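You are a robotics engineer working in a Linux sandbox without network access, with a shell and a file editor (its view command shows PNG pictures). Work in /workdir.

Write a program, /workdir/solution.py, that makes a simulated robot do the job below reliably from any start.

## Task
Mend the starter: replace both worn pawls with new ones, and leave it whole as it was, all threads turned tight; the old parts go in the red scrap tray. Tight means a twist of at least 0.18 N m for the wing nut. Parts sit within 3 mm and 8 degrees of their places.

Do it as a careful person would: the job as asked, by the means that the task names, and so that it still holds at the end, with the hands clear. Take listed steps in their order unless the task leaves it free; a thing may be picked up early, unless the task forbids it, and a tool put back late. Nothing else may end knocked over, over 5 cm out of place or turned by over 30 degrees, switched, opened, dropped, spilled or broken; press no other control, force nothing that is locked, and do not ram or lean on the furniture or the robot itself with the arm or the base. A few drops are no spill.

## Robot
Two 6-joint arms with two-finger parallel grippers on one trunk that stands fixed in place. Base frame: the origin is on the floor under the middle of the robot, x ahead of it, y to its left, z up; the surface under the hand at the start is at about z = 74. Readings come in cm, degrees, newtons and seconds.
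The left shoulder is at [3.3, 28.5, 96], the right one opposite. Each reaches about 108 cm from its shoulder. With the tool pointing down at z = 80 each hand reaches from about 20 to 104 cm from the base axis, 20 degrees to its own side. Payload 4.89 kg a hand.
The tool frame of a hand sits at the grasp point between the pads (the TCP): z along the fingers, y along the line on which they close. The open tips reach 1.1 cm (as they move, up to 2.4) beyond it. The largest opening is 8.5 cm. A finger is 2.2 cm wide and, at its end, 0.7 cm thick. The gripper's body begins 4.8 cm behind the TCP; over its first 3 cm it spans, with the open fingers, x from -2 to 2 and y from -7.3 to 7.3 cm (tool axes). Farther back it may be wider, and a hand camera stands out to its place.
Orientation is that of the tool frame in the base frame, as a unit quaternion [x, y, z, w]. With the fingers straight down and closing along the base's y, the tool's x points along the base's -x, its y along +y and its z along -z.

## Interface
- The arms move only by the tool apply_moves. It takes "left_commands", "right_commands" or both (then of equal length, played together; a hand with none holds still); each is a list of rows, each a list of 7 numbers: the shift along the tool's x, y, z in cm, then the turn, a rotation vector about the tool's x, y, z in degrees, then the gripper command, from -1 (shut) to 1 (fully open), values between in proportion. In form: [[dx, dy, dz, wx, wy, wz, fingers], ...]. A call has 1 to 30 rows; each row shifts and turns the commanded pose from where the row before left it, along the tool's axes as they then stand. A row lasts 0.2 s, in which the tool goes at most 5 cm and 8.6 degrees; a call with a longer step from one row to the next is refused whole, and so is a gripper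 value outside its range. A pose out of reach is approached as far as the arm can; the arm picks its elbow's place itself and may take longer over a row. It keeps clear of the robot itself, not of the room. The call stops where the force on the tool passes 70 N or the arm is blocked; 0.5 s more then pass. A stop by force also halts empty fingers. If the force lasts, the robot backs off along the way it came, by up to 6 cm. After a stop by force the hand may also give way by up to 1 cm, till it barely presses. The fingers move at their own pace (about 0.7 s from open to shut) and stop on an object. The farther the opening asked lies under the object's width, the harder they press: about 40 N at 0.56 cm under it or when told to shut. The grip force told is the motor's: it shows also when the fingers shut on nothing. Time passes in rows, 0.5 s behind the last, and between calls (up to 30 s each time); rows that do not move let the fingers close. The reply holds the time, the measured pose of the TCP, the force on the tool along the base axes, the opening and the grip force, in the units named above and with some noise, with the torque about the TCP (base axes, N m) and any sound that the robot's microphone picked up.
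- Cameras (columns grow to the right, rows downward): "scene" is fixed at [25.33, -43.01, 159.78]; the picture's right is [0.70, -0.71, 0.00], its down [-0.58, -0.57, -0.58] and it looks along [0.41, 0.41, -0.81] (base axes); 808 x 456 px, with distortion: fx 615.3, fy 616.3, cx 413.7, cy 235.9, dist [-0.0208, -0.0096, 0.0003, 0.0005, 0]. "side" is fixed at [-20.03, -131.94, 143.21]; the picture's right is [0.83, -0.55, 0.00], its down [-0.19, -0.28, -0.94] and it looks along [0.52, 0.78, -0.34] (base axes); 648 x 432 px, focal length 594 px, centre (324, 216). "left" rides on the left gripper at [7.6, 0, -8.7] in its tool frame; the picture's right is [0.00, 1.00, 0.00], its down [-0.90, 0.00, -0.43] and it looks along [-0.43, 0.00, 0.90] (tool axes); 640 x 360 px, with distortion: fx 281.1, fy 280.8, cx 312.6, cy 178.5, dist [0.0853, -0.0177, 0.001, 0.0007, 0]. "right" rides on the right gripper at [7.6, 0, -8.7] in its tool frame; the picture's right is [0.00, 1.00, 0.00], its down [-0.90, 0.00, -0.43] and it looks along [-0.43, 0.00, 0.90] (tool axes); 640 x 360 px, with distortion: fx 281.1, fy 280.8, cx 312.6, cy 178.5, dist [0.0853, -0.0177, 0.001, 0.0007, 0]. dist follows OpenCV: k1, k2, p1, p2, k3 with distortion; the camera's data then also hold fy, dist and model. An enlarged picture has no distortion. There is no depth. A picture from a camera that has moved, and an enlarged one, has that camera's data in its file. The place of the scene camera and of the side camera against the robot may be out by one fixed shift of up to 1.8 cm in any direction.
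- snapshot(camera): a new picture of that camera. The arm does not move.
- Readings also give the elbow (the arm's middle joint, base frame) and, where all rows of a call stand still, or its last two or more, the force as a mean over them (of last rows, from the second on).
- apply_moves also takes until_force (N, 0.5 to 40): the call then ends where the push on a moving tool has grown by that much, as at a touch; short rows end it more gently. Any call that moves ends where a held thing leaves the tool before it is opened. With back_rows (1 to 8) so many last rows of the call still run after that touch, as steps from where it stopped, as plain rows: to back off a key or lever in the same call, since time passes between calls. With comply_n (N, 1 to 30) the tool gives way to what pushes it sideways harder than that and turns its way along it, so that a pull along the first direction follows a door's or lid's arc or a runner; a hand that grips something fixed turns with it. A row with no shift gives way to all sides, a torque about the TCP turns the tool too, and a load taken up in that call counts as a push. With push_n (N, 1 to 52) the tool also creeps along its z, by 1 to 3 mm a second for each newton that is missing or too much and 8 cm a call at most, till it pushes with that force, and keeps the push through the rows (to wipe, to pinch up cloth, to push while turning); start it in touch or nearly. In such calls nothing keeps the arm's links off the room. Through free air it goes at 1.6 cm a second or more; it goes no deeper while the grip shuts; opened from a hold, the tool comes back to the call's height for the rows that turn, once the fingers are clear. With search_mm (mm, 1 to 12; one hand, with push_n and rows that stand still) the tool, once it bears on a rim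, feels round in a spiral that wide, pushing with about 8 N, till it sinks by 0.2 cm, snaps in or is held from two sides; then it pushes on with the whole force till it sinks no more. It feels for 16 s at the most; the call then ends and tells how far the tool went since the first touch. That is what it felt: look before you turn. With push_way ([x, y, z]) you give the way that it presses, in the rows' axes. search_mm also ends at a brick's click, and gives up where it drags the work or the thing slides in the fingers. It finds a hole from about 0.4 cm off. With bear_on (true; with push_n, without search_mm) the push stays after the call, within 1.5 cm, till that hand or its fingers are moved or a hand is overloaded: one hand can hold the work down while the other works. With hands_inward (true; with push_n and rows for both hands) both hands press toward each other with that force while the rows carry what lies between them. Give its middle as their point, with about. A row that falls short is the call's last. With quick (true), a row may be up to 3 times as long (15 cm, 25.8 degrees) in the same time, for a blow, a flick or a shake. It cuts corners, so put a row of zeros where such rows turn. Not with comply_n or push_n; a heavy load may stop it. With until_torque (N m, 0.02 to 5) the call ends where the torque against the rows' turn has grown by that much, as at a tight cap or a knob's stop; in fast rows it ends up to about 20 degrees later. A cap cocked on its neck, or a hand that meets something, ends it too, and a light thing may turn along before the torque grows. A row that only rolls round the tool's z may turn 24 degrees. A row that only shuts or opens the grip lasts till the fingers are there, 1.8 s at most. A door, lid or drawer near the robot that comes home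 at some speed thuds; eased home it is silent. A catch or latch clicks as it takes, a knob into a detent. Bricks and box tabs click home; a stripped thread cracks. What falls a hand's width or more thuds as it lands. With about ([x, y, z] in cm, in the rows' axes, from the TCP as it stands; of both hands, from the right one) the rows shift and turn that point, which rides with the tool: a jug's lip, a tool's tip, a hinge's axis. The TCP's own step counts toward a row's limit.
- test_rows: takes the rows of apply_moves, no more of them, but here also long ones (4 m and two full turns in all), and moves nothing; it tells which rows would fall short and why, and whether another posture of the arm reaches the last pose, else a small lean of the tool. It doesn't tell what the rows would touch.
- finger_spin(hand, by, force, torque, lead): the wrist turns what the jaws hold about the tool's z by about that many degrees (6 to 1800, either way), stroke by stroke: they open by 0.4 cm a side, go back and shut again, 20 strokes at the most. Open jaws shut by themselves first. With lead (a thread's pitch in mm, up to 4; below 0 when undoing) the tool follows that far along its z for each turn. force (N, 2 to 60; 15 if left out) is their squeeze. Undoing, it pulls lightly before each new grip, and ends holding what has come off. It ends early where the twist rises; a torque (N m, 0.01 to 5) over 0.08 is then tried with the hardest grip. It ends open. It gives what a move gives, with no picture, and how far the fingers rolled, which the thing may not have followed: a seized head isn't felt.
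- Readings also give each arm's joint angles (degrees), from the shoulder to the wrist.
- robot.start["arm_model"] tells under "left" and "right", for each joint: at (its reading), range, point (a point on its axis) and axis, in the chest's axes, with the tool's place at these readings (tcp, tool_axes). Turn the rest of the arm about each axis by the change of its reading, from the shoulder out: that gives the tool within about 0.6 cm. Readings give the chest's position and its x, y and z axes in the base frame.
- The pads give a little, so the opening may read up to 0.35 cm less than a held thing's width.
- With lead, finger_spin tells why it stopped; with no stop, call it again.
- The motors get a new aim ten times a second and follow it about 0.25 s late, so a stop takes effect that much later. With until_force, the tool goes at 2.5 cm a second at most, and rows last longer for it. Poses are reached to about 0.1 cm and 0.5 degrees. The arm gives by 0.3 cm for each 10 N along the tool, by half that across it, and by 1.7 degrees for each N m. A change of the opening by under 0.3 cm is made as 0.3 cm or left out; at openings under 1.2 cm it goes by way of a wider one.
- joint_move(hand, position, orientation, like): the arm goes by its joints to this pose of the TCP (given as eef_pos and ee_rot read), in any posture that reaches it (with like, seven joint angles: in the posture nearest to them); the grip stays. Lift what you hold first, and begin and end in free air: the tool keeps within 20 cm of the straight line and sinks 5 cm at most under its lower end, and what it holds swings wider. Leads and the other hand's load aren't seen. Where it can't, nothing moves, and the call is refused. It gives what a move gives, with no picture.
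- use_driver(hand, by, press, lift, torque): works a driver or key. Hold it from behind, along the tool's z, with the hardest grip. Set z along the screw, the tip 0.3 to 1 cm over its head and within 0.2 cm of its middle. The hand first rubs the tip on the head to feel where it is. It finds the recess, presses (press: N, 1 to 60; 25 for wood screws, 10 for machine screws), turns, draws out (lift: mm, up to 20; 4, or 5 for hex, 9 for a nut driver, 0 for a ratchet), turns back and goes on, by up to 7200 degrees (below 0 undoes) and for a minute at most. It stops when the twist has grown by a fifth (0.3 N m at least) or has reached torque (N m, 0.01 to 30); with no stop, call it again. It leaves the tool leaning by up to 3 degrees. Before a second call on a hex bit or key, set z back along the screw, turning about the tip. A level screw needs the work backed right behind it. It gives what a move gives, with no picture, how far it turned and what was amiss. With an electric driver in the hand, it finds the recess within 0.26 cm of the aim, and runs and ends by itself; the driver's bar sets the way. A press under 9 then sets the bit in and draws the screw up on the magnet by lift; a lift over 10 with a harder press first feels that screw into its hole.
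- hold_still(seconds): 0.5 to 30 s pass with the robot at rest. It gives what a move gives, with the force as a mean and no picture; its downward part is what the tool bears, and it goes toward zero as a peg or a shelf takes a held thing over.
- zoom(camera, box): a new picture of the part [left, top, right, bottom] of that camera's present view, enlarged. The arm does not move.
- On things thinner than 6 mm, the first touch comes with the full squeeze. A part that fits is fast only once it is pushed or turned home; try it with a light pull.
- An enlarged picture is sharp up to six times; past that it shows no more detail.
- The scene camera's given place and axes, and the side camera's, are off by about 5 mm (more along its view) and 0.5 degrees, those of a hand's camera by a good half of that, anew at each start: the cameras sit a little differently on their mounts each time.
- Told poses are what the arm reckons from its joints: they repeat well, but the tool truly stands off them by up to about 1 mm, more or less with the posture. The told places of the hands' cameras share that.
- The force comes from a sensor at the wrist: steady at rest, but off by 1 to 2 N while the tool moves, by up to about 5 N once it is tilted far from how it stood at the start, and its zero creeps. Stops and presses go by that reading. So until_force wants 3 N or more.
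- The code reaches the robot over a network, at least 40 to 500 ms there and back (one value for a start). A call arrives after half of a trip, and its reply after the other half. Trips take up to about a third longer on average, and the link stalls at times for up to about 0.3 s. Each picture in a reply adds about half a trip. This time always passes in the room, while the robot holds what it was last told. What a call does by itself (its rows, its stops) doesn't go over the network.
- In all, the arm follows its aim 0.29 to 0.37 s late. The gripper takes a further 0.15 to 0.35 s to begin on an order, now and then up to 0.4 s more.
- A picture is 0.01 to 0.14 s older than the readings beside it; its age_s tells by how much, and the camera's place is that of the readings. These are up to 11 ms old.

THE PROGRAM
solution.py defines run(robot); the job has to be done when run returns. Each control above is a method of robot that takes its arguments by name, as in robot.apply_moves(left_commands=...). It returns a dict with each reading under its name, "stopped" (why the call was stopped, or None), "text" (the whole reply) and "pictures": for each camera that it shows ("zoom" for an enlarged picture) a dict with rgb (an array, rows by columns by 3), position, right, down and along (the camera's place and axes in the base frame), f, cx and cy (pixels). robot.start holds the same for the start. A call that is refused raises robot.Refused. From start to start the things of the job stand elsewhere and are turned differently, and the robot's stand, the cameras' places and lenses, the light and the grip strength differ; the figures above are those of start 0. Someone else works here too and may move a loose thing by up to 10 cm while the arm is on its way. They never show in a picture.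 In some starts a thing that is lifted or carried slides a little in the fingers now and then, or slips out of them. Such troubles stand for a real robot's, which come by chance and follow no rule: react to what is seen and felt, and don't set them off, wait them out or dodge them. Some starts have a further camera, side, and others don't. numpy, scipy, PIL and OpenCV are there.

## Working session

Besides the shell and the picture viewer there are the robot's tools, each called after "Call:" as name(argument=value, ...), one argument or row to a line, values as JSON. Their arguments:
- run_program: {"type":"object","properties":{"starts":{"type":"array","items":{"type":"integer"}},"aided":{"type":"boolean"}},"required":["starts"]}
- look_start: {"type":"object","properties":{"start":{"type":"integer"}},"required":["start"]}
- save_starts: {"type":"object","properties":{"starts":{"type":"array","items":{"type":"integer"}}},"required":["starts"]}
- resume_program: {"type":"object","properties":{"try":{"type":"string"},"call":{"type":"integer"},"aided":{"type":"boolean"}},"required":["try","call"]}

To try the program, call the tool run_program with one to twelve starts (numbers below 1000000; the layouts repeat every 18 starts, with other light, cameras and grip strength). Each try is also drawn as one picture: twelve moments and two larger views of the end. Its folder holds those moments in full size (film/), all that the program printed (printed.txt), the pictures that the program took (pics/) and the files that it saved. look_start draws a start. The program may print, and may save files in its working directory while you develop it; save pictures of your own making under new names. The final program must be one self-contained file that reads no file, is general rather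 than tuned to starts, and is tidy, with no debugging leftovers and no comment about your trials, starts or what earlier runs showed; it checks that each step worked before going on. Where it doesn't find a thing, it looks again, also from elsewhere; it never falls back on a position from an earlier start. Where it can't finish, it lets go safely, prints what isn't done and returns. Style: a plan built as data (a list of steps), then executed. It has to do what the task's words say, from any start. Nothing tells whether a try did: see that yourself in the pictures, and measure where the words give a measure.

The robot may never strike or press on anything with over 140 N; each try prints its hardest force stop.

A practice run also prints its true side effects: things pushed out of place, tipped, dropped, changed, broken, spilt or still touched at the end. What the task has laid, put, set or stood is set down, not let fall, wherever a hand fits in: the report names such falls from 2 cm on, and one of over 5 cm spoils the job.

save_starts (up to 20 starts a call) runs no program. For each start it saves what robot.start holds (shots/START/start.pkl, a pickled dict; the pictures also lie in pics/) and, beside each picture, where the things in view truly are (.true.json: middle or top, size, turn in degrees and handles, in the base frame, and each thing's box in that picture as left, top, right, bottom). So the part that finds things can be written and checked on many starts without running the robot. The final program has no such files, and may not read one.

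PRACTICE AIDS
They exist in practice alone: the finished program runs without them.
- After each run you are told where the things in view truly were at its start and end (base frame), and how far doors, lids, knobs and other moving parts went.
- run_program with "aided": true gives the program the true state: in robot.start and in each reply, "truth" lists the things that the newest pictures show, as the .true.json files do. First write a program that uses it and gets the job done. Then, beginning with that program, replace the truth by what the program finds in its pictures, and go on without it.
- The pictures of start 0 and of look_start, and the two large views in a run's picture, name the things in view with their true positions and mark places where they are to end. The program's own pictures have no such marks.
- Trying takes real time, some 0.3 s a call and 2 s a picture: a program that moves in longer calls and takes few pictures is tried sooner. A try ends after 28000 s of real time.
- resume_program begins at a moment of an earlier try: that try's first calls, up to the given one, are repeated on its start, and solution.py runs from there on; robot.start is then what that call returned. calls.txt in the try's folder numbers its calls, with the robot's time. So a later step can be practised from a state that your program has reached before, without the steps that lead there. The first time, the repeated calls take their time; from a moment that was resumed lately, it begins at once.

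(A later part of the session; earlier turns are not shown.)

```bash
cd /workdir; cat src/a_geometry.py src/b_things.py src/c_vision.py
```

```text
"""Mend a recoil starter: new pawls in, worn pawls to the scrap tray, wing nut tight.

Lengths are in cm and angles in degrees. A pose is a 4 x 4 matrix, in the base frame
unless it is said to be in another.
"""
from dataclasses import dataclass, field, replace
from functools import lru_cache
from itertools import islice, product

import cv2
import numpy as np
from numpy.linalg import inv, norm
from scipy.spatial import cKDTree
from scipy.spatial.transform import Rotation

TABLE = 74.0


# ---------------------------------------------------------------- poses and shapes

def frame(p=(0, 0, 0), yaw=0.0, pitch=0.0, roll=0.0):
    T = np.eye(4)
    T[:3, :3] = Rotation.from_euler('ZYX', [yaw, pitch, roll], degrees=True).as_matrix()
    T[:3, 3] = p
    return T


def place(T, points):
    return np.asarray(points, float) @ T[:3, :3].T + T[:3, 3]


def shifted(T, by):
    T = T.copy()
    T[:3, 3] += by
    return T


def turned(T, rotvec):
    """T turned about its own origin by a rotation vector (radians, outer axes)."""
    T = T.copy()
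    T[:3, :3] = Rotation.from_rotvec(rotvec).as_matrix() @ T[:3, :3]
    return T


def wrap(angle, period=360):
    return (angle + period / 2) % period - period / 2


def bearing(v):
    return np.degrees(np.arctan2(v[1], v[0]))


def tilt(T):
    return np.degrees(np.arccos(np.clip(T[2, 2], -1, 1)))


def standing(T):
    """The nearest pose that stands level on the table."""
    return frame((*T[:2, 3], TABLE), bearing(T[:3, 0]))


def arc(r, centre=(0, 0), start=0, end=345, step=15):
    a = np.radians(np.arange(start, end + 1, step))
    return np.c_[np.cos(a), np.sin(a)] * r + centre


def box(x0, x1, y0, y1):
    return np.array([[x0, y0], [x1, y0], [x1, y1], [x0, y1]], float)


def grid(xs, ys, zs=(0,)):
    return np.array(list(product(xs, ys, zs)), float)


def span(half, step):
    n = int(round(half / step))
    return np.arange(-n, n + 1) * step


def along(loop, gap):
    """Even steps round a closed outline: for each, its side and the share of that side passed."""
    lengths = norm(np.roll(loop, -1, 0) - loop, axis=1)
    s = np.arange(gap / 2, lengths.sum(), gap)
    i = np.searchsorted(lengths.cumsum(), s).clip(0, len(loop) - 1)
    return i, (1 - (lengths.cumsum()[i] - s) / lengths[i])[:, None]


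@dataclass
class Prism:
    """A convex, anticlockwise outline drawn up from low to high, in the frame `at`.

    `drawn` names the edges that show in pictures: t(op), b(ottom), s(ides).
    `marks` are further outlines on the end faces, such as the rim of a hole.
    """
    outline: np.ndarray
    low: float
    high: float
    drawn: str = 'tbs'
    marks: tuple = ()
    at: np.ndarray = field(default_factory=frame)

    def level(self, xy, z):
        return np.c_[xy, np.broadcast_to(z, len(xy))]

    def corners(self):
        return place(self.at, np.r_[self.level(self.outline, self.low), self.level(self.outline, self.high)])

    def sides(self):
        d = np.roll(self.outline, -1, 0) - self.outline
        return self.level(d[:, ::-1] * [1, -1] / norm(d, axis=1)[:, None], 0)

    def planes(self):
        n = self.sides()
        offsets = np.r_[(n[:, :2] * self.outline).sum(1), self.high, -self.low]
        n = np.r_[n, [[0, 0, 1], [0, 0, -1]]] @ self.at[:3, :3].T
        return n, offsets + n @ self.at[:3, 3]

    def edges(self, gap):
        """Rows of: point, direction, the normals of the two faces that meet there."""
        rows = [np.empty((0, 4, 3))]
        for name, z, up in (('t', self.high, 1), ('b', self.low, -1)):
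            for k, loop in enumerate([self.outline, *self.marks] if name in self.drawn else []):
                i, part = along(loop, gap)
                d = (np.roll(loop, -1, 0) - loop)[i]
                end = np.tile([0, 0, up], (len(i), 1))
                rows.append(np.stack([self.level(loop[i] + d * part, z), self.level(d / norm(d, axis=1)[:, None], 0),
                                      end, end if k else self.sides()[i]], 1))
        for z in np.arange(self.low + gap / 2, self.high, gap) if 's' in self.drawn else []:
            n = self.sides()
            rows.append(np.stack([self.level(self.outline, z), np.tile([0, 0, 1], (len(n), 1)),
                                  n, np.roll(n, 1, 0)], 1))
        rows = np.concatenate(rows) @ self.at[:3, :3].T
        rows[:, 0] += self.at[:3, 3]
        return rows


class Shape:
    """A thing made of prisms, with its edges sampled every `gap`."""

    def __init__(self, gap, *prisms):
        self.prisms, self.gap = prisms, gap
        self.corners = np.concatenate([p.corners() for p in prisms])
        self.planes = [p.planes() for p in prisms]
        self.edges = np.concatenate([p.edges(gap) for p in prisms])
        agree = (self.edges[:, 2] * self.edges[:, 3]).sum(1)
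        self.crisp = (agree < 0.5) | (agree > 0.99999)

    def seen(self, T, eye):
        """Points and directions of the edges that can be seen from eye."""
        eye = place(inv(T), eye)
        facing = np.einsum('nkj,nj->nk', self.edges[:, 2:], eye - self.edges[:, 0]) > 0
        edges = self.edges[(facing[:, 0] != facing[:, 1]) | (facing[:, 0] & self.crisp)]
        for normals, offsets in self.planes if len(self.planes) > 1 else []:
            room = offsets - 0.02 - edges[:, 0] @ normals.T
            rate = (eye - edges[:, 0]) @ normals.T + 1e-9
            enter = np.where(rate < 0, room / rate, 0).max(1)
            edges = edges[enter >= np.where(rate > 0, room / rate, 1).min(1)]
        return place(T, edges[:, 0]), edges[:, 1] @ T[:3, :3].T


class Coil(Shape):
    """A dark, open thing of which only the silhouette counts."""

    def seen(self, T, eye):
        points = place(T, self.corners)
        axes = np.linalg.svd([T[:3, 3] - eye])[2]
        rays = (points - eye) @ axes.T
        flat = rays[:, 1:] / rays[:, :1] * norm(T[:3, 3] - eye)
        hull = cv2.convexHull(flat.astype(np.float32), returnPoints=False).ravel()
        i, part = along(flat[hull], self.gap)
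        ways = (np.roll(points[hull], -1, 0) - points[hull])[i]
        return points[hull][i] + ways * part, ways / norm(ways, axis=1)[:, None]


# ---------------------------------------------------------------- what the things look like

@dataclass
class Hold:
    """A way to pinch a part: along `axis` at `point`, with the finger tips `depth` below it."""
    axis: tuple
    point: tuple
    width: float
    depth: float
    exact: bool = False
    cost: float = 0.0


@dataclass(eq=False)
class Kind:
    """A sort of part. `downs` are the sides it can rest on, the upright one first.

    `period` is the turn about its axis after which it looks the same (0: round).
    `coloured` tells which pixels, given as red, green and blue, may be of its colour.
    `likely` is the least score of a fit that is believed.
    """
    shape: Shape
    downs: list
    period: int
    holds: list
    coloured: object
    likely: float

    def rests(self, level):
        """Its poses on a flat surface at this height, for every side and heading."""
        poses = []
        for down in self.downs:
            T = frame()
            T[:3, :3] = Rotation.align_vectors([0, 0, -1], down)[0].as_matrix()
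            T[2, 3] = level - self.bottom(T)
            period = self.period if down[:2] == (0, 0) else 360
            poses += [frame(yaw=yaw) @ T for yaw in range(0, max(period, 1), 10)]
        return poses

    def bottom(self, T):
        return place(T, self.shape.corners)[:, 2].min()

    def settles(self, T):
        """How many quarter turns from upright it comes to rest if let go so, and by what angle it topples."""
        downs = self.downs / norm(self.downs, axis=1)[:, None]
        agree = downs @ -T[2, :3]
        return round(1 + downs[agree.argmax(), 2]), np.degrees(np.arccos(min(agree.max(), 1)))

    def oblique_holds(self, T):
        """Pinches along every level direction at the two outermost points: a last resort in a tight corner."""
        corners = place(T, self.shape.corners)
        for axis in np.c_[arc(1, end=170, step=10), np.zeros(18)]:
            ends = corners[[(corners @ axis).argmin(), (corners @ axis).argmax()]]
            width, askew = (ends[1] - ends[0]) @ axis, abs(np.cross(ends[1] - ends[0], axis)[2])
            point = (*ends.mean(0)[:2], self.bottom(T) + 0.5)
            if askew < min(1.9, 0.7 * width):
                yield Hold(axis @ T[:3, :3], place(inv(T), point), round(width, 1), 0.2, cost=40 + 100 * askew / width)

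    @property
    def radius(self):
        return norm(self.shape.corners, axis=1).max()


def all_round(z, width, depth, exact):
    return [Hold((x, y, 0), (0, 0, z), width, depth, exact) for x, y in arc(1, end=165)]


def pawl(at=frame()):
    outline = np.r_[arc(0.64, (-1.03, 0), 90, 270), [[1.68, -0.48], [1.49, 0.09], [1.07, 0.39]]]
    return Prism(outline, -0.55, 0.55, marks=(arc(0.35, (-1.03, 0)),), at=at)


def pawl_kind(coloured):
    holds = [Hold((0.985, -0.174, 0), (0.01, -0.18, 0), 3.39, 0.16, True),
             Hold((0, 1, 0), (-0.2, 0, 0), 1.25, 0.2), Hold((0, 0, 1), (0, 0, 0), 1.1, 0.3)]
    downs = [(0, 0, -1), (0, 0, 1), (0.06, -1, 0), (0.12, 1, 0)]
    return Kind(Shape(0.08, pawl()), downs, 360, holds, coloured, 0.6)


WING = np.r_[[[0.68, -0.94]], arc(0.64, (1.36, 0.33), -45, 180)]
NEW_PAWL = pawl_kind(lambda r, g, b: (r > 45) & (r < 1.3 * g))
WORN_PAWL = pawl_kind(lambda r, g, b: (r > 1.3 * g) & (r < 2.6 * g) & (b < 0.5 * r))
WING_NUT = Kind(
    Shape(0.08, Prism(arc(0.77), -1.0, 0.18, marks=(arc(0.47),)),
          *[Prism(WING, -0.2, 0.2, at=frame(yaw=yaw, roll=90)) for yaw in (0, 180)]),
    [(0, 0, -1), (0, 0, 1), (0.2, 1, 0), (-0.2, 1, 0)], 180,
    [Hold((0, 1, 0), (0, 0, -0.45), 1.5, 0.3, True), Hold((1, 0, 0), (0, 0, 0.28), 4.0, 0.5),
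     Hold((0, 0, 1), (0, 0, 0), 2.0, 0.4)],
    lambda r, g, b: b < 0.4 * r, 0.55)
SPRING = Kind(
    Coil(0.06, Prism(arc(0.75), -0.58, 0.58), Prism(arc(0.62), -0.7, 0.7), Prism(arc(0.3), -0.8, 0.8)),
    [(0, 0, -1), (1, 0, 0)], 0,
    all_round(0, 1.5, 0.5, True) + [Hold((0, 0, 1), (0, 0, 0), 1.6, 0.45)],
    lambda r, g, b: (r < 50) & (r < 1.4 * g + 4), 0.55)
CAM_PLATE = Kind(
    Shape(0.12, Prism(arc(3.19, end=354, step=6), -0.65, -0.44, 'tb'),
          Prism(arc(1.08), -0.65, 0.64, 'ts', (arc(0.47),)), Prism(arc(0.47), -0.65, 0, 'b')),
    [(0, 0, -1), (0, 0, 1)], 0,
    all_round(0.1, 2.2, 0.25, True) + all_round(-0.55, 6.35, 0.5, False),
    lambda r, g, b: r < 1.4 * g, 0.45)

# The starter's frame is on the table under its stud; the seats are given in the reel's frame.
REEL_TOP, PIN_TOP, STUD_TOP, THREAD_PITCH = 4.2, 5.25, 9.25, 0.125
PAWL_SEATS = [frame(yaw=yaw) @ frame((1.03, -2.5, 4.75)) for yaw in (0, 180)]
PLATE_SEAT, SPRING_SEAT, NUT_SEAT = frame((0, 0, 5.95)), frame((0, 0, 7.4)), frame((0, 0, 9.2))
STACK = {CAM_PLATE: PLATE_SEAT, SPRING: SPRING_SEAT, WING_NUT: NUT_SEAT}
PAWL_PAIR = Shape(0.1, *[pawl(seat) for seat in PAWL_SEATS])
POSTS = Shape(1, Prism(arc(0.4), REEL_TOP, STUD_TOP, ''),
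              *[Prism(arc(0.28, (0, y)), REEL_TOP, PIN_TOP, '') for y in (-2.5, 2.5)])
HANDLE = Shape(0.1, Prism(arc(0.75), -2.85, 2.85, at=frame((-3.95, 10.3, 3.35), 27, 90)))
STARTER = Shape(
    0.3,
    Prism(box(-9.17, 9.17, -10.45, 10.45), 0, 1.1, 't', (box(-8.8, -7.1, -3.72, 3.72),)),
    Prism(arc(7.15, end=354, step=6), 1.1, 3.7, 't'),
    Prism(arc(6.28, end=354, step=6), 1.1, REEL_TOP, 't'),
    *[Prism(arc(0.65, (x, y), step=30), 1.1, REEL_TOP - 0.3, 't') for x, y in arc(8.1, step=120)],
    *HANDLE.prisms,
    Prism(box(-0.5, 0.5, -3.5, 0), 2.8, 3.8, '', at=frame((-3.95, 10.3, 0), 24)),
    Prism(arc(0.75, step=30), REEL_TOP, 5.3, ''))

TRAY_FLOOR, TRAY_RIM = 0.4, 3.0
TRAY = Shape(0.4, Prism(box(-7.5, 7.5, -5.5, 5.5), 0, TRAY_RIM, 'ts', (box(-7.1, 7.1, -5.1, 5.1),)))
TRAY_WALLS = Shape(1, Prism(box(-7.5, 7.5, -5.5, 5.5), 0, TRAY_FLOOR, ''),
                   *[Prism(wall, 0, TRAY_RIM, '', at=frame(yaw=yaw))
                     for wall in (box(7.1, 7.5, -5.5, 5.5), box(-7.5, 7.5, 5.1, 5.5)) for yaw in (0, 180)])

# In the tool's frame: the light side faces of the fully open fingers.
FINGER_FACES = Shape(0.08, *[Prism(box(-0.78, 2.6, y - 0.25, y + 0.25), 1.0, 1.1, 't', at=frame(pitch=90))
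                             for y in (-4.67, 4.67)])
# Colours are judged after a picture is scaled so that those faces and the table look like this.
FINGER_HUE, TABLE_GREEN = np.array([1.05, 1.0, 0.9]), 104


def finger_tips(width):
    """How far the finger tips reach beyond the TCP at this opening."""
    return np.interp(width, [0, 1.3, 2, 4, 6, 8.5], [2.38, 2.42, 2.40, 2.23, 1.87, 1.08])


def finger_blocks(width):
    """The fingers as blocks in the tool's frame: x half-width, y from, y to, z from, z to."""
    tip, y = finger_tips(width), width / 2
    return [(1.1, y, y + 0.7, tip - 3.7, tip), (0.75, y + 0.7, y + 1.3, tip - 3.7, tip - 0.35),
            (1.4, y, y + 1.5, -4.8, tip - 3.7), (1.95, y, max(y + 3, 6.3), -4.8, tip - 5.2)]


@lru_cache
def hand_points(width):
    """Points in the tool's frame on the fingers, the gripper's body and its camera."""
    def block(x, y0, y1, z0, z1):
        return grid(*[np.linspace(a, b, 2 + int((b - a) / 0.7)) for a, b in ((-x, x), (y0, y1))], (z0, z1))
    half = np.concatenate([block(*b) for b in finger_blocks(width)])
    return np.r_[half, half * [1, -1, 1], grid((-2, 0, 2), span(7.3, 0.9), (-4.8,)),
                 grid(span(4, 1), span(4, 1), (-8,)), grid(np.arange(5, 10.1), span(4.5, 0.9), (-7.2, -10))]


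# ---------------------------------------------------------------- pictures

class View:
    """An undistorted picture with its camera's pose and the edges found in it; `blinds` hide parts of it."""
    BINS = 12

    def __init__(self, picture, camera, blinds=(), balance=1.0):
        self.picture, self.blinds, self.balance = picture, blinds, balance
        self.rgb = np.ascontiguousarray(picture['rgb'][..., :3])
        self.camera, self.eye, self.to_camera = camera, camera[:3, 3], inv(camera)
        self.f, self.centre = picture['f'], np.array([picture['cx'], picture['cy']])
        self.size = np.array(self.rgb.shape[1::-1])
        self.open = np.zeros(self.rgb.shape[:2], np.uint8)
        self.open[3:-3, 3:-3] = 1
        for corners in blinds:
            self.paint(self.open, corners, 0)
        slope, angle = self.slopes(1.2)
        sharp = (self.slopes(3.0)[0] < 0.75 * slope) & (slope > 0.12 * cv2.dilate(slope, np.ones((9, 9))))
        level = 100 / max(0.7, 2.6 * np.percentile(slope, 25))
        gradient = [np.clip(slope * level * g(angle), -3e4, 3e4).astype(np.int16) for g in (np.cos, np.sin)]
        found = cv2.Canny(*gradient, 100, 170, L2gradient=True) * self.open * sharp
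        _, labels, stats, _ = cv2.connectedComponentsWithStats(found)
        v, u = np.nonzero(found * (stats[labels, cv2.CC_STAT_AREA] > 5))
        self.points, self.angles = np.c_[u, v].astype(float), angle[v, u]
        self.faint = np.clip(100 / (slope[v, u] * level), 0, 1)
        self.trees, self.maps = {}, {}

    def filled(self, point):
        """This view with light gaps and glints closed, for a coil near the given point."""
        disc = cv2.getStructuringElement(cv2.MORPH_ELLIPSE, (2 * round(0.2 * self.scale(point)) + 1,) * 2)
        rgb = cv2.morphologyEx(cv2.GaussianBlur(self.rgb, (0, 0), 0.8), cv2.MORPH_OPEN, disc)
        return View({**self.picture, 'rgb': np.clip(rgb, 8, 80)}, self.camera, self.blinds)

    def slopes(self, blur):
        soft = cv2.GaussianBlur(self.rgb.astype(np.float32), (0, 0), blur)
        gx, gy = cv2.Sobel(soft, -1, 1, 0) / 8, cv2.Sobel(soft, -1, 0, 1) / 8
        even, odd = (gx * gx - gy * gy).mean(2), 2 * (gx * gy).mean(2)
        return np.sqrt(np.hypot(even, odd)), np.arctan2(odd, even) / 2

    def project(self, points):
        p = place(self.to_camera, points)
        return p[..., :2] / np.maximum(p[..., 2:], 0.5) * self.f + self.centre

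    def paint(self, image, corners, value):
        cv2.fillConvexPoly(image, cv2.convexHull(self.project(corners).round().astype(np.int32)), value)

    def index(self, uv):
        u, v = np.moveaxis(np.clip(uv.round(), 0, self.size - 1).astype(int), -1, 0)
        return v, u

    def scale(self, point):
        return self.f / max(place(self.to_camera, point)[2], 1)

    def silhouettes(self, things):
        inside = np.zeros_like(self.open)
        for shape, T in things:
            for prism in shape.prisms:
                self.paint(inside, place(T, prism.corners()), 1)
        return inside

    def share(self, shape, T, chosen):
        """The share of a shape's silhouette that shows the chosen pixels."""
        inside = self.silhouettes([(shape, T)]) > 0
        return (chosen & self.open)[inside].mean() if inside.any() else 0

    def blot(self, shape, T):
        """How much more of a convex shape's silhouette is dark than of a band round it."""
        outside = np.ones_like(self.open)
        self.paint(outside, place(T, shape.corners), 0)
        away = cv2.distanceTransform(outside, cv2.DIST_L2, 3)[self.open > 0] / self.scale(T[:3, 3])
        grey = self.rgb[self.open > 0].mean(1)
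        core, band = grey[away == 0], grey[(away > 0.08) & (away < 0.3)]
        if min(len(core), len(band)) < 10:
            return 0
        dark = 1.6 * np.median(core) + 4
        return (core < dark).mean() - (band < dark).mean()

    def pixels(self, coloured):
        soft = cv2.GaussianBlur(self.rgb.astype(np.float32), (0, 0), 2)
        return coloured(*np.moveaxis(soft * self.balance, -1, 0))

    def bare_table(self, around):
        """The smooth, even-coloured region that most of these table points lie in."""
        v, u = self.index(self.project(around))
        v, u = v[self.open[v, u] > 0], u[self.open[v, u] > 0]
        if len(v) < 20:
            return np.zeros_like(self.open)
        soft = cv2.GaussianBlur(self.rgb.astype(np.float32), (0, 0), 1.2) + 1
        usual = np.median(soft[v, u], 0)
        light = (soft / usual).mean(2)
        plain = (abs(soft / usual / light[..., None] - 1).max(2) < 0.2) & (light > 0.25)
        smooth = self.slopes(1.2)[0] < 0.04 * usual.mean() * np.sqrt(light)
        labels = cv2.connectedComponents(cv2.erode(self.open * (plain & smooth), np.ones((3, 3))), connectivity=4)[1]
        votes = np.bincount(labels[v, u], minlength=labels.max() + 1)
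        votes[0] = 0
        return (votes > 0.1 * len(v))[labels].astype(np.uint8)

    def islands(self, things, around):
        """Where small, sharply outlined things lie on the bare table, the known things left out."""
        table = self.bare_table(around)
        rest = self.open & ~table & ~cv2.dilate(self.silhouettes(things), np.ones((5, 5)))
        cores = cv2.distanceTransform(rest, cv2.DIST_L2, 3) > 0.55 * self.scale(around.mean(0))
        count, labels, stats, middles = cv2.connectedComponentsWithStats(cores.astype(np.uint8))
        slope, found = cv2.dilate(self.slopes(1.2)[0] * rest, np.ones((5, 5))), []
        for k in range(1, count if table.any() else 0):
            ray = self.camera[:3, :3] @ np.r_[(middles[k] - self.centre) / self.f, 1]
            point = self.eye + ray * (TABLE + 0.6 - self.eye[2]) / min(ray[2], -0.1)
            if 0.2 < stats[k, cv2.CC_STAT_AREA] / self.scale(point) ** 2 < 60:
                found.append((slope[labels == k].max() / self.rgb[table > 0].mean(), point))
        return [point for contrast, point in sorted(found, key=lambda item: -item[0]) if contrast > 0.07]

    def outline(self, shape, T):
        """The shape's visible edge points, their pixels and the angles of their normals; overlaps count once."""
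        points, ways = shape.seen(T, self.eye)
        uv = self.project(points)
        d = self.project(points + 0.01 * ways) - uv
        cells = (uv / (shape.gap * self.scale(T[:3, 3]))).round() @ (1, 1e6)
        once = np.sort(np.unique(cells, return_index=True)[1])
        return points[once], uv[once], np.arctan2(d[once, 0], -d[once, 1])

    def nearest(self, uv, angles, reach):
        """For each pixel the nearest edge that runs the same way, and how far off it is."""
        def key(uv, angles, faint):
            return np.c_[uv, reach * np.c_[1.5 * np.cos(2 * angles), 1.5 * np.sin(2 * angles), 0.7 * faint]]
        if reach not in self.trees:
            self.trees[reach] = cKDTree(np.r_[key(self.points, self.angles, self.faint), [[-1e4] * 5]])
        off, i = self.trees[reach].query(key(uv, angles, 0 * angles))
        return np.r_[self.points, [[-1e4] * 2]][i], off / reach

    def closeness(self, reach):
        """For each edge direction, a map of how much nearer than by chance such an edge is."""
        if reach not in self.maps:
            maps = []
            for k in range(self.BINS):
                along = abs(wrap(np.degrees(self.angles) - 180 * k / self.BINS, 180)) < 15
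                clear = np.ones_like(self.open)
                clear[self.index(self.points[along])] = 0
                near = 1 - (np.minimum(cv2.distanceTransform(clear, cv2.DIST_L2, 3), reach) / reach) ** 2
                maps.append(near - 0.6 * cv2.blur(near, (8 * reach, 8 * reach)))
            self.maps[reach] = np.where(self.open, np.stack(maps), 0.15).astype(np.float32)
        return self.maps[reach]

    def agreement(self, shape, T, shifts, slack):
        """How well the shape's outline meets the edges, for each shift of a pose."""
        maps = self.closeness(int(np.clip(round(slack * self.scale(T[:3, 3])), 2, 20)))
        points, _, angles = self.outline(shape, T)
        some = slice(None, None, max(1, len(points) // 70))
        bins = (angles[some] / np.pi * self.BINS).round().astype(int) % self.BINS
        p = place(self.to_camera, points[some]).T[:, None] + (shifts @ self.camera[:3, :3]).T[..., None]
        uv = np.moveaxis(p[:2] / np.maximum(p[2], 0.5), 0, -1) * self.f + self.centre
        return maps[(bins, *self.index(uv))].mean(1)


def search(views, shape, poses, shifts, slack):
    """The best of the shifts for each of the poses, as (score, pose), best first."""
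    found = []
    for T in poses:
        scores = sum(view.agreement(shape, T, shifts, slack) for view in views)
        found.append((scores.max(), shifted(T, shifts[scores.argmax()])))
    return sorted(found, key=lambda item: -item[0])


def refine(views, shape, start, spread, slack=0.2):
    """Pull a pose onto the edges in the views; return the share of edges found, and the pose.

    `spread` tells how far the pose may be from `start`: three shifts and three turns.
    """
    T, stiffness = start, np.diag(1 / np.r_[spread[:3], np.radians(spread[3:])] ** 2)
    for width in np.geomspace(slack, slack / 5, 5).repeat(2):
        away = np.r_[(T - start)[:3, 3], Rotation.from_matrix(T[:3, :3] @ start[:3, :3].T).as_rotvec()]
        A, b, hits, count = stiffness.copy(), -stiffness @ away, 0, 0
        for view in views:
            points, uv, angles = view.outline(shape, T)
            shown = view.open[view.index(uv)] > 0
            count += max(shown.sum(), 0.55 * len(uv) / len(views), 1)
            points, uv, angles = points[shown], uv[shown], angles[shown]
            target, off = view.nearest(uv, angles, max(2, round(width * view.scale(T[:3, 3]))))
            n = np.c_[np.cos(angles), np.sin(angles)]
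            planes = np.c_[n, -(n * (target - view.centre)).sum(1) / view.f] @ view.camera[:3, :3].T
            J = np.c_[planes, np.cross(points - T[:3, 3], planes)]
            weight = np.clip(1 - (off / 1.6) ** 2, 0, 1) ** 2 * 25 / max(len(off), 50) / width ** 2
            A += J.T * weight @ J
            b -= J.T * weight @ (planes * (points - view.eye)).sum(1)
            hits += (off < 1).sum()
        step = np.linalg.solve(A, b)
        T = shifted(turned(T, step[3:]), step[:3])
    return hits / count, T


STANDING, RESTING, LEANING = (1, 1, 0.03, 0.1, 0.1, 4), (1, 1, 0.03, 0.7, 0.7, 20), (1, 1, 0.4, 12, 12, 20)


def match(views, shape, poses, shifts, spread, slack=0.25, each=3):
    """Fits of a shape near these poses and shifts, as (score, pose), best first."""
    if isinstance(shape, Coil):
        views = [view.filled(poses[0][:3, 3]) for view in views]
    tried = []
    for _, T in search(views, shape, poses, shifts, slack):
        if len(tried) < 9 and sum(T[2, :3] @ other[2, :3] > 0.97 for other in tried) < each:
            tried.append(T)
    fits = [refine(views, shape, T, spread, slack) for T in tried]
    if isinstance(shape, Coil):
        fits = [((score + np.mean([view.blot(shape, T) for view in views])) / 2, T) for score, T in fits]
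    return sorted(fits, key=lambda fit: -fit[0])


def find_fixture(view, shape, period, places):
    """The best fit of a large thing that stands on the table near one of these places."""
    tries = []
    for x, y, _ in places:
        if view.open[view.index(view.project((x, y, TABLE + 2)))]:
            poses = [frame((x, y, TABLE), yaw) for yaw in range(0, period, 6)]
            tries += search([view], shape, poses, grid(span(5, 0.4), span(5, 0.4)), 0.6)[:2]
    tries.sort(key=lambda item: -item[0])
    fits = [refine([view], shape, T, (2, 2, 0.03, 0.1, 0.1, 10), 0.8) for _, T in tries[:6]]
    return max(fits, key=lambda fit: fit[0], default=(0, None))
```

```bash
cd /workdir; cat src/d_arm.py src/e_bench.py
```

```text
# ---------------------------------------------------------------- one arm

class Trouble(Exception):
    """Something went wrong that another go may mend."""


class Stuck(Exception):
    """The job can't be finished."""


def tool_pose(p, yaw, lean=0.0):
    """The tool pointing down. At yaw 0 its camera is on the robot's side; a positive lean raises the camera."""
    return frame(p, yaw, 180 + lean)


def upright_lean(held):
    """The lean of the tool that stands a part, given in the tool's frame, upright."""
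    return np.degrees(np.arctan2(held[0, 2], -held[2, 2]))


class Arm:
    HAND, WRIST, OFFSET, STRETCH, RANGE, ROLL = 24.2, 10.0, 13.3, 81.0, 98.0, 170

    def __init__(self, robot, side):
        self.robot, self.side, self.inward = robot, side, 1 if side == 'right' else -1
        self.shoulder = np.add(robot.start['chest position'], robot.start['arm_model'][side]['point'][0])
        self.standby = tool_pose(self.shoulder + (39, 0, 7), 0)
        self.bias, self.headroom, self.balance = np.zeros(3), 0.0, 1.0
        self.note(robot.start)
        self.pose, self.opening = self.measured, 8.5
        self.lens = robot.start['pictures'][side]
        camera = frame()
        camera[:3] = np.transpose([self.lens[k] for k in ('right', 'down', 'along', 'position')])
        camera[:3, :3] = Rotation.from_matrix(camera[:3, :3]).as_matrix()
        self.mount = inv(self.measured) @ camera

    def note(self, reply):
        self.measured = frame(reply[self.side + '_eef_pos'] - self.bias)
        self.measured[:3, :3] = Rotation.from_quat(reply[self.side + '_ee_rot']).as_matrix()
        self.width, self.twist = reply[self.side + '_width'], reply[self.side + '_moment'][2]

    def correct(self, error):
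        """Take an error out of all that this arm tells of places."""
        self.bias, self.pose, self.measured = self.bias + error, shifted(self.pose, -error), shifted(self.measured, -error)

    def holds(self):
        """Whether a part is in the fingers; the stud and the pins are thinner than any part."""
        return self.opening == 0 and self.width > 0.95

    # What the arm can reach

    def heading(self, point):
        d = np.subtract(point[:2], self.shoulder[:2])
        return bearing(d) - self.inward * np.degrees(np.arcsin(min(self.OFFSET / norm(d), 1)))

    def angles(self, T):
        """Yaw and lean of a tool pose, the yaw wound as the wrist has to turn."""
        heading = self.heading(T[:3, 3])
        yaw = heading + wrap(bearing(T[:3, 1]) - 90 - heading)
        z = (frame(yaw=-yaw) @ T)[:3, 2]
        return yaw, np.degrees(np.arctan2(-z[0], -z[2]))

    def wrist(self, T):
        """The middles of the wrist's three joints, and the hand's roll."""
        last = T[:3, 3] - self.HAND * T[:3, 2]
        heading = np.radians(self.heading(last))
        across = np.array([-np.sin(heading), np.cos(heading), 0])
        ahead = np.cross(T[:3, 2], across)
        ahead /= norm(ahead)
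        middle = last - self.WRIST * ahead
        return np.array([middle - self.inward * self.OFFSET * across, middle, last]), bearing(-ahead @ T[:3, :2])

    def reaches(self, T):
        joints, roll = self.wrist(T)
        askew = abs((joints[1] - joints[0]) @ T[:3, 2]) / self.OFFSET
        return 28 < norm(joints[0] - self.shoulder) < self.STRETCH and abs(roll) < self.ROLL and askew < 0.93

    def within_reach(self, T, back=None):
        """The pose, drawn back as far as the arm needs: toward the shoulder, unless another way is given."""
        back = (self.shoulder - T[:3, 3]) * (1, 1, 0) if back is None else back
        poses = [shifted(T, back / norm(back) * d) for d in range(50)]
        return next((pose for pose in poses if self.reaches(pose)), T)

    def upright(self, point, roll=0.0):
        return tool_pose(point, self.heading(point) + roll)

    def distance(self, point):
        return norm(np.subtract(point[:2], self.shoulder[:2]))

    def wrist_points(self, T):
        middles = np.r_[self.wrist(T)[0], place(T, [(0, 0, -16)])]
        return (middles[:, None] + np.c_[arc(6.5, step=45), np.full(8, -5.5)]).reshape(-1, 3)

    # Moving

    def play(self, rows, **options):
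        """Run rows of six numbers at the present opening; tell whether a touch or a twist stopped them."""
        grip = float(np.clip(self.opening / 4.25 - 1, -1, 1))
        rows = [[*map(float, row), grip] for row in rows]
        for first in range(0, len(rows), 30):
            try:
                reply = self.robot.apply_moves(**{self.side + '_commands': rows[first:first + 30]}, **options)
            except self.robot.Refused as refusal:
                self.pose = self.measured
                raise Trouble(refusal)
            self.note(reply)
            if reply['stopped']:
                break
        stopped = reply['stopped']
        off = (self.measured - self.pose)[:3, 3]
        swing = np.degrees(Rotation.from_matrix((inv(self.pose) @ self.measured)[:3, :3]).magnitude())
        loose = stopped or 'push_n' in options
        self.pose = self.measured if loose or norm(off) > 0.16 or swing > 0.8 else shifted(self.pose, 0.3 * off)
        if stopped and 'left the tool' in stopped:
            raise Trouble('it slipped out of the fingers')
        if stopped and not options:
            self.headroom += 1.5
            raise Trouble(stopped)
        if not loose and (norm(off) > 1.2 or swing > 6):
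            raise Trouble('the arm fell short')
        return bool(stopped)

    def follow(self, poses, **options):
        rows = []
        for pose in poses:
            step, self.pose = inv(self.pose) @ pose, pose
            rows.append([*step[:3, 3], *Rotation.from_matrix(step[:3, :3]).as_rotvec(degrees=True)])
        return self.play(rows, **options)

    def move(self, target, step=2.5, **options):
        """Go straight to a pose, `step` cm a row."""
        a, b = (np.r_[T[:3, 3], self.angles(T)] for T in (self.pose, target))
        count = int(max(norm((b - a)[:3]) / step, norm((b - a)[3:]) / 7.5)) + 1
        return self.follow([tool_pose(v[:3], *v[3:]) for v in np.linspace(a, b, count + 1)[1:]], **options)

    def lift(self, pose, **options):
        """Go to a pose straight above the present one, unless it is hardly higher."""
        return pose[2, 3] > self.pose[2, 3] + 0.1 and self.move(pose, 1.0, **options)

    def rise(self, by, step=1.5, **options):
        return self.move(shifted(self.pose, (0, 0, by)), step, **options)

    def roll(self, angle, step=23.0, **options):
        """Turn the hand about its own axis, anticlockwise as seen from above."""
        count = int(abs(angle) / step) + 1
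        self.pose = self.pose @ frame(yaw=-angle)
        return self.play([[0, 0, 0, 0, 0, -angle / count]] * count, **options)

    def orbit(self, centre, angle, **options):
        """Turn the hand about the vertical through a point."""
        turns = np.linspace(0, angle, int(abs(angle) / 8) + 2)[1:]
        return self.follow([frame(centre, turn) @ shifted(self.pose, -centre) for turn in turns], **options)

    def rest(self, rows=1, **options):
        return self.play([[0] * 6] * rows, **options)

    def grip(self, opening):
        if abs(opening - self.opening) > 0.05:
            self.opening = opening
            self.rest(2)

    # Seeing

    def look(self, point=None, half=4.0, fingers=True):
        """A view of `half` cm above and below a point, or of all that the hand's camera sees."""
        camera, size = self.measured @ self.mount, np.array(self.lens['rgb'].shape[1::-1])
        middle, reach = size / 2, size / 2
        if point is not None:
            p = place(inv(camera), point)
            depth = max(p[2], 5)
            reach = size / size[1] * np.clip(self.lens['f'] * half / depth, size[1] / 12, size[1] / 2)
            ray = np.clip(p[:2] / depth, -1.2, 1.2)
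            ray = ray * (1 + self.lens.get('dist', [0])[0] * ray @ ray)
            middle = np.clip(ray * self.lens['f'] + (self.lens['cx'], self.lens['cy']), reach, size - reach)
        reply = self.robot.zoom(camera=self.side, box=np.r_[middle - reach, middle + reach].clip(0, None).tolist())
        blinds = [place(self.measured, grid((-x, x), (side * y0, side * y1), (z0, z1)))
                  for x, y0, y1, z0, z1 in finger_blocks(self.width) for side in (1, -1) if fingers]
        return View(reply['pictures']['zoom'], camera, blinds, self.balance)

    def calibrate(self):
        """Find how the camera truly sits and sees colours from the open fingers; tell whether they were made out."""
        self.grip(8.5)
        views = [self.look(place(self.measured, (1, y, -0.7)), 2.2, fingers=False) for y in (4.5, -4.5)]
        poses = [self.measured @ frame((0, 0, z)) for z in span(1.5, 0.15)]
        shifts = grid(span(1.5, 0.06), span(1.5, 0.06))
        score, T = match(views, FINGER_FACES, poses, shifts, (0.5, 0.5, 0.5, 0.3, 0.3, 0.3), 0.12, each=9)[0]
        if score > 0.82:
            self.mount = inv(T) @ self.measured @ self.mount
            grey = np.median(np.concatenate([view.rgb[view.silhouettes([(FINGER_FACES, T)]) > 0] for view in views]), 0)
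            table = np.median(self.lens['rgb'][:len(self.lens['rgb']) // 2, :, 1])
            self.balance = FINGER_HUE / (grey + 1) * (grey[1] + 1) * TABLE_GREEN / (table + 1)
        return score > 0.82


# ---------------------------------------------------------------- the bench as a map

class Ground:
    """The height of what stands on the table, on a fine grid."""
    CORNER, CELL, CELLS = np.array([20.0, -70.0]), 0.1, (1100, 1400)

    def __init__(self, things, base=None):
        self.heights = np.full(self.CELLS, TABLE, np.float32) if base is None else base.copy()
        self.spread = {}
        solids = [place(T, prism.corners()) for shape, T in things for prism in shape.prisms]
        for corners in sorted(solids, key=lambda corners: corners[:, 2].max()):
            outline = cv2.convexHull(np.transpose(self.index(corners)[::-1]).astype(np.int32))
            cv2.fillConvexPoly(self.heights, outline, float(corners[:, 2].max()))

    @classmethod
    def index(cls, points):
        cells = ((np.asarray(points)[..., :2] - cls.CORNER) / cls.CELL).round().astype(int)
        return tuple(np.moveaxis(cells.clip(0, np.subtract(cls.CELLS, 1)), -1, 0))

    def height(self, points, margin=0.0):
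        """The greatest height within the margin of each point."""
        if margin not in self.spread:
            disc = cv2.getStructuringElement(cv2.MORPH_ELLIPSE, (2 * round(margin / self.CELL) + 1,) * 2)
            self.spread[margin] = cv2.dilate(self.heights, disc)
        return self.spread[margin][self.index(points)]

    def clearance(self, points, margin):
        return (points[..., 2] - self.height(points, margin)).min(-1)

    def levels(self, point, reach):
        """Heights on which a part near this point could rest, each with the shifts that lead there."""
        shifts = grid(span(reach, 0.2), span(reach, 0.2))
        under, near = self.height(point + shifts), self.height(point + shifts, 1.0)
        values, counts = np.unique(under.round(1), return_counts=True)
        return [(level, shifts[(under < level + 0.6) & (near > level - 0.1)])
                for level in values[(counts > 25) & (values < TABLE + 7)]]


def chart(views, things, around):
    """Where the views show bare table, and heights that stand in for the large unknown things."""
    step = 5
    cells = Ground.CORNER + Ground.CELL * step * (np.stack(np.indices(np.divide(Ground.CELLS, step).astype(int)), -1) + 0.5)
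    points = np.dstack([cells, np.full(cells.shape[:2], TABLE)])
    bare, covered = np.zeros((2, *cells.shape[:2]), np.uint8)
    for view in views:
        table, index = view.bare_table(around), view.index(view.project(points))
        if table.any():
            bare |= table[index]
            covered |= (view.open & ~view.silhouettes(things))[index]
    disc = cv2.getStructuringElement(cv2.MORPH_ELLIPSE, (13, 13))
    large = cv2.morphologyEx(covered & ~bare, cv2.MORPH_OPEN, disc)
    inside = cv2.distanceTransform(large, cv2.DIST_L2, 3) * step * Ground.CELL
    free = cv2.morphologyEx(bare, cv2.MORPH_CLOSE, disc) & ~large
    return [cv2.resize(layer, Ground.CELLS[::-1], interpolation=cv2.INTER_NEAREST)
            for layer in (free, TABLE + np.minimum(2 * inside, 27))]


def route(arm, target, points, ground, floor, gap, margin, stride, vias=()):
    """The lowest way of tool poses to above the target that keeps the points (tool frame) clear.

    The first pose is straight above the present one; `stride` is the pace, 1 or 2.
    The gap grows with each bump that the arm has had.
    """
    start = arm.pose
    a, b = np.array(arm.angles(start)), np.array(arm.angles(target))
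    ways = []
    whole, early, late = (0, 1), (0, 0.5), (0.5, 1)
    orders = (whole, whole), (early, early), (late, late), (early, late), (late, early)
    for via, order in product([[], *([v] for v in vias)], orders[:5 if abs(b - a)[1] > 5 else 3]):
        begin, end = np.transpose(order)
        stops = np.array([start[:2, 3], *via, target[:2, 3]])
        run = np.r_[0, (norm(np.diff(stops, axis=0), axis=1) + 1e-6).cumsum()]
        count = stride * (int(max(run[-1] / 1.2 / stride, norm((b - a) / (end - begin)) / 7.5)) + 1)
        s = np.linspace(0, 1, count + 1)
        yaw, lean = (a + np.clip((s[:, None] - begin) / (end - begin), 0, 1) * (b - a)).T
        poses = np.tile(np.eye(4), (count + 1, 1, 1))
        poses[:, :3, :3] = Rotation.from_euler('ZY', np.c_[yaw, 180 + lean], degrees=True).as_matrix()
        poses[:, :2, 3] = np.transpose([np.interp(s * run[-1], run, c) for c in stops.T])
        swept = points @ poses[:, :3, :3].transpose(0, 2, 1) + poses[:, None, :3, 3]
        need = (np.maximum(ground.height(swept, margin), floor) - swept[..., 2]).max(1) + gap + arm.headroom
        need = np.maximum(need, min(start[2, 3], target[2, 3]))
        apart = abs(np.arange(count + 1) - np.arange(count + 1)[:, None])
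        poses[:, 2, 3] = np.max([(need - 1.2 * (apart - 1).clip(0)).max(1),
                                 start[2, 3] - 1.2 * apart[0], target[2, 3] - 1.2 * apart[-1]], 0)
        ways.append(((poses[:, 2, 3] - TABLE).sum(), poses[::stride]))
    ways = [poses for _, poses in sorted(ways, key=lambda way: way[0])]
    return next((poses for poses in ways if all(map(arm.reaches, poses[1:]))), ways[0])


@dataclass(eq=False)
class Part:
    """A loose thing; `missed` are the tool's poses at which the fingers failed to take it."""
    kind: Kind
    pose: np.ndarray = None
    missed: list = field(default_factory=list)

    @property
    def middle(self):
        return self.pose[:3, 3]


class Bench:
    """What is known of the things on the table."""
    SURE, LIKELY = 0.78, 0.55

    def __init__(self, kinds):
        self.parts = {name: Part(kind) for name, kind in kinds.items()}
        self.starter = self.reel = self.tray = self.free = self.tall = None

    @property
    def stud(self):
        return self.starter[:3, 3]

    def things(self, without=None, posts=True):
        things = [(STARTER, self.starter), (TRAY_WALLS, self.tray), (POSTS, self.reel if posts else None)]
        things += [(part.kind.shape, part.pose) for part in self.parts.values() if part is not without]
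        return [(shape, T) for shape, T in things if T is not None]

    def ground(self, without=None):
        return Ground(self.things(without), self.tall)

    def surroundings(self):
        """Points of the table round the starter."""
        return np.concatenate([np.c_[arc(r, self.stud[:2], step=5), np.full(70, TABLE)] for r in (15, 18, 21)])

    def spots(self, part):
        """Points of the table with room for the part and a hand, the handiest first."""
        level = self.free * (self.ground(part).heights == TABLE)
        room = cv2.distanceTransform(level, cv2.DIST_L2, 5) * Ground.CELL
        points = grid(np.arange(36, 100, 1.5), span(50, 1.5), (TABLE,))
        points = points[room[Ground.index(points)] > 5.5]
        return points[(norm(points - part.middle, axis=1) + norm(points - self.stud, axis=1)).argsort()]

    def avoid(self, point):
        cv2.circle(self.free, tuple(map(int, Ground.index(point)[::-1])), round(2 / Ground.CELL), 0, -1)

    def in_tray(self, part):
        return part.pose is not None and (abs(place(inv(self.tray), part.middle)) < (7.1, 5.1, 2.5)).all()

    def move_tray(self, T):
        """Note where the tray stands; what lies in it has moved with it."""
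        for part in self.parts.values():
            if self.tray is not None and self.in_tray(part):
                part.pose = T @ inv(self.tray) @ part.pose
        self.tray = T

    def move_starter(self, T):
        """Note where the starter stands, still whole."""
        self.starter = self.reel = T
        for part in self.parts.values():
            if part.kind in STACK:
                part.pose = T @ STACK[part.kind]

    def on_stud(self, part):
        off = part.middle - self.stud
        return norm(off[:2]) < 0.3 and off[2] > NUT_SEAT[2, 3] - 0.4 and tilt(part.pose) < 10

    def nut_on_stud(self, views, play):
        poses = [self.starter @ NUT_SEAT @ frame(yaw=yaw) for yaw in range(0, 180, 10)]
        shifts = grid(span(play, 0.15), span(play, 0.15), np.arange(0, 1.1, 0.1))
        return match(views, WING_NUT.shape, poses, shifts, (play, play, 0.5, 1, 1, 20))

    def fits(self, part, views, point):
        """Batches of fits of a part within 3 cm of a point, the likeliest ways to lie first."""
        kind = part.kind
        if kind is WING_NUT and norm((point - self.stud)[:2]) < 4:
            yield self.nut_on_stud(views, 0.6)
        levels = Ground(self.things(part, posts=False)).levels(point, 3)
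        levels.sort(key=lambda item: abs(item[0] + 0.6 - point[2]))
        level_fits = []
        for level, shifts in levels:
            poses = [shifted(T, point * (1, 1, 0)) for T in kind.rests(level)]
            batch = match(views, kind.shape, poses, shifts, RESTING)
            level_fits += batch
            yield batch
        seeds = []
        for _, T in sorted(level_fits, key=lambda fit: -fit[0]):
            if len(seeds) < 3 and all(T[2, :3] @ seed[2, :3] < 0.9 or norm((T - seed)[:3, 3]) > 1.5 for seed in seeds):
                seeds.append(T)
        tips = [(0, 0, 0)] + [np.radians(angle) * np.r_[axis, 0] for angle in (18, 36, 54) for axis in arc(1, step=30)]
        shifts = grid(span(1.5, 0.25), span(1.5, 0.25), np.arange(-0.6, kind.radius, 0.3))
        for seed in seeds:
            batch = match(views, kind.shape, [turned(seed, tip) for tip in tips], shifts, LEANING)
            yield [(score - 0.08, T) for score, T in batch if kind.bottom(T) > TABLE - 0.3]

    def identify(self, part, views, point):
        """The best fit of a part near a point, as (score, pose); what is known to be another part is left out."""
        view, shape = views[-1], part.kind.shape
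        others = [other for other in self.parts.values() if other is not part and other.pose is not None]
        twins = view.silhouettes([(shape, other.pose) for other in others if other.kind is part.kind])
        may_be = view.pixels(part.kind.coloured) & (twins == 0)
        best = (0, None)
        for batch in self.fits(part, views, point):
            for score, T in batch:
                apart = all(norm(T[:3, 3] - other.middle) > 0.8 for other in others)
                if score > best[0] and apart and view.share(shape, T, may_be) > 0.35:
                    best = (score, T)
            if best[0] > self.SURE:
                break
        return best

    def recognise(self, part, views, point):
        """The best fit in two views. From afar they may disagree a little, so each is also tried alone."""
        score, T = self.identify(part, views, point)
        if score < part.kind.likely + 0.1:
            (a, A), (b, B) = (self.identify(part, [view], point) for view in views)
            if min(a, b) - 0.15 > score and norm((A - B)[:3, 3]) < 0.6:
                return min(a, b) - 0.15, shifted(A, (B - A)[:3, 3] / 2)
        return score, T

    def nooks(self, part, centre, reach):
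        """Points on and beside the known things, where a part would not stand out from the table."""
        ground = Ground(self.things(part, posts=False))
        points = grid(span(reach, 5), span(reach, 5)) + centre * (1, 1, 0)
        points = points[ground.height(points, 3.0) > TABLE]
        points[:, 2] = ground.height(points) + 0.6
        return sorted(points, key=lambda point: norm((point - centre)[:2]))
```

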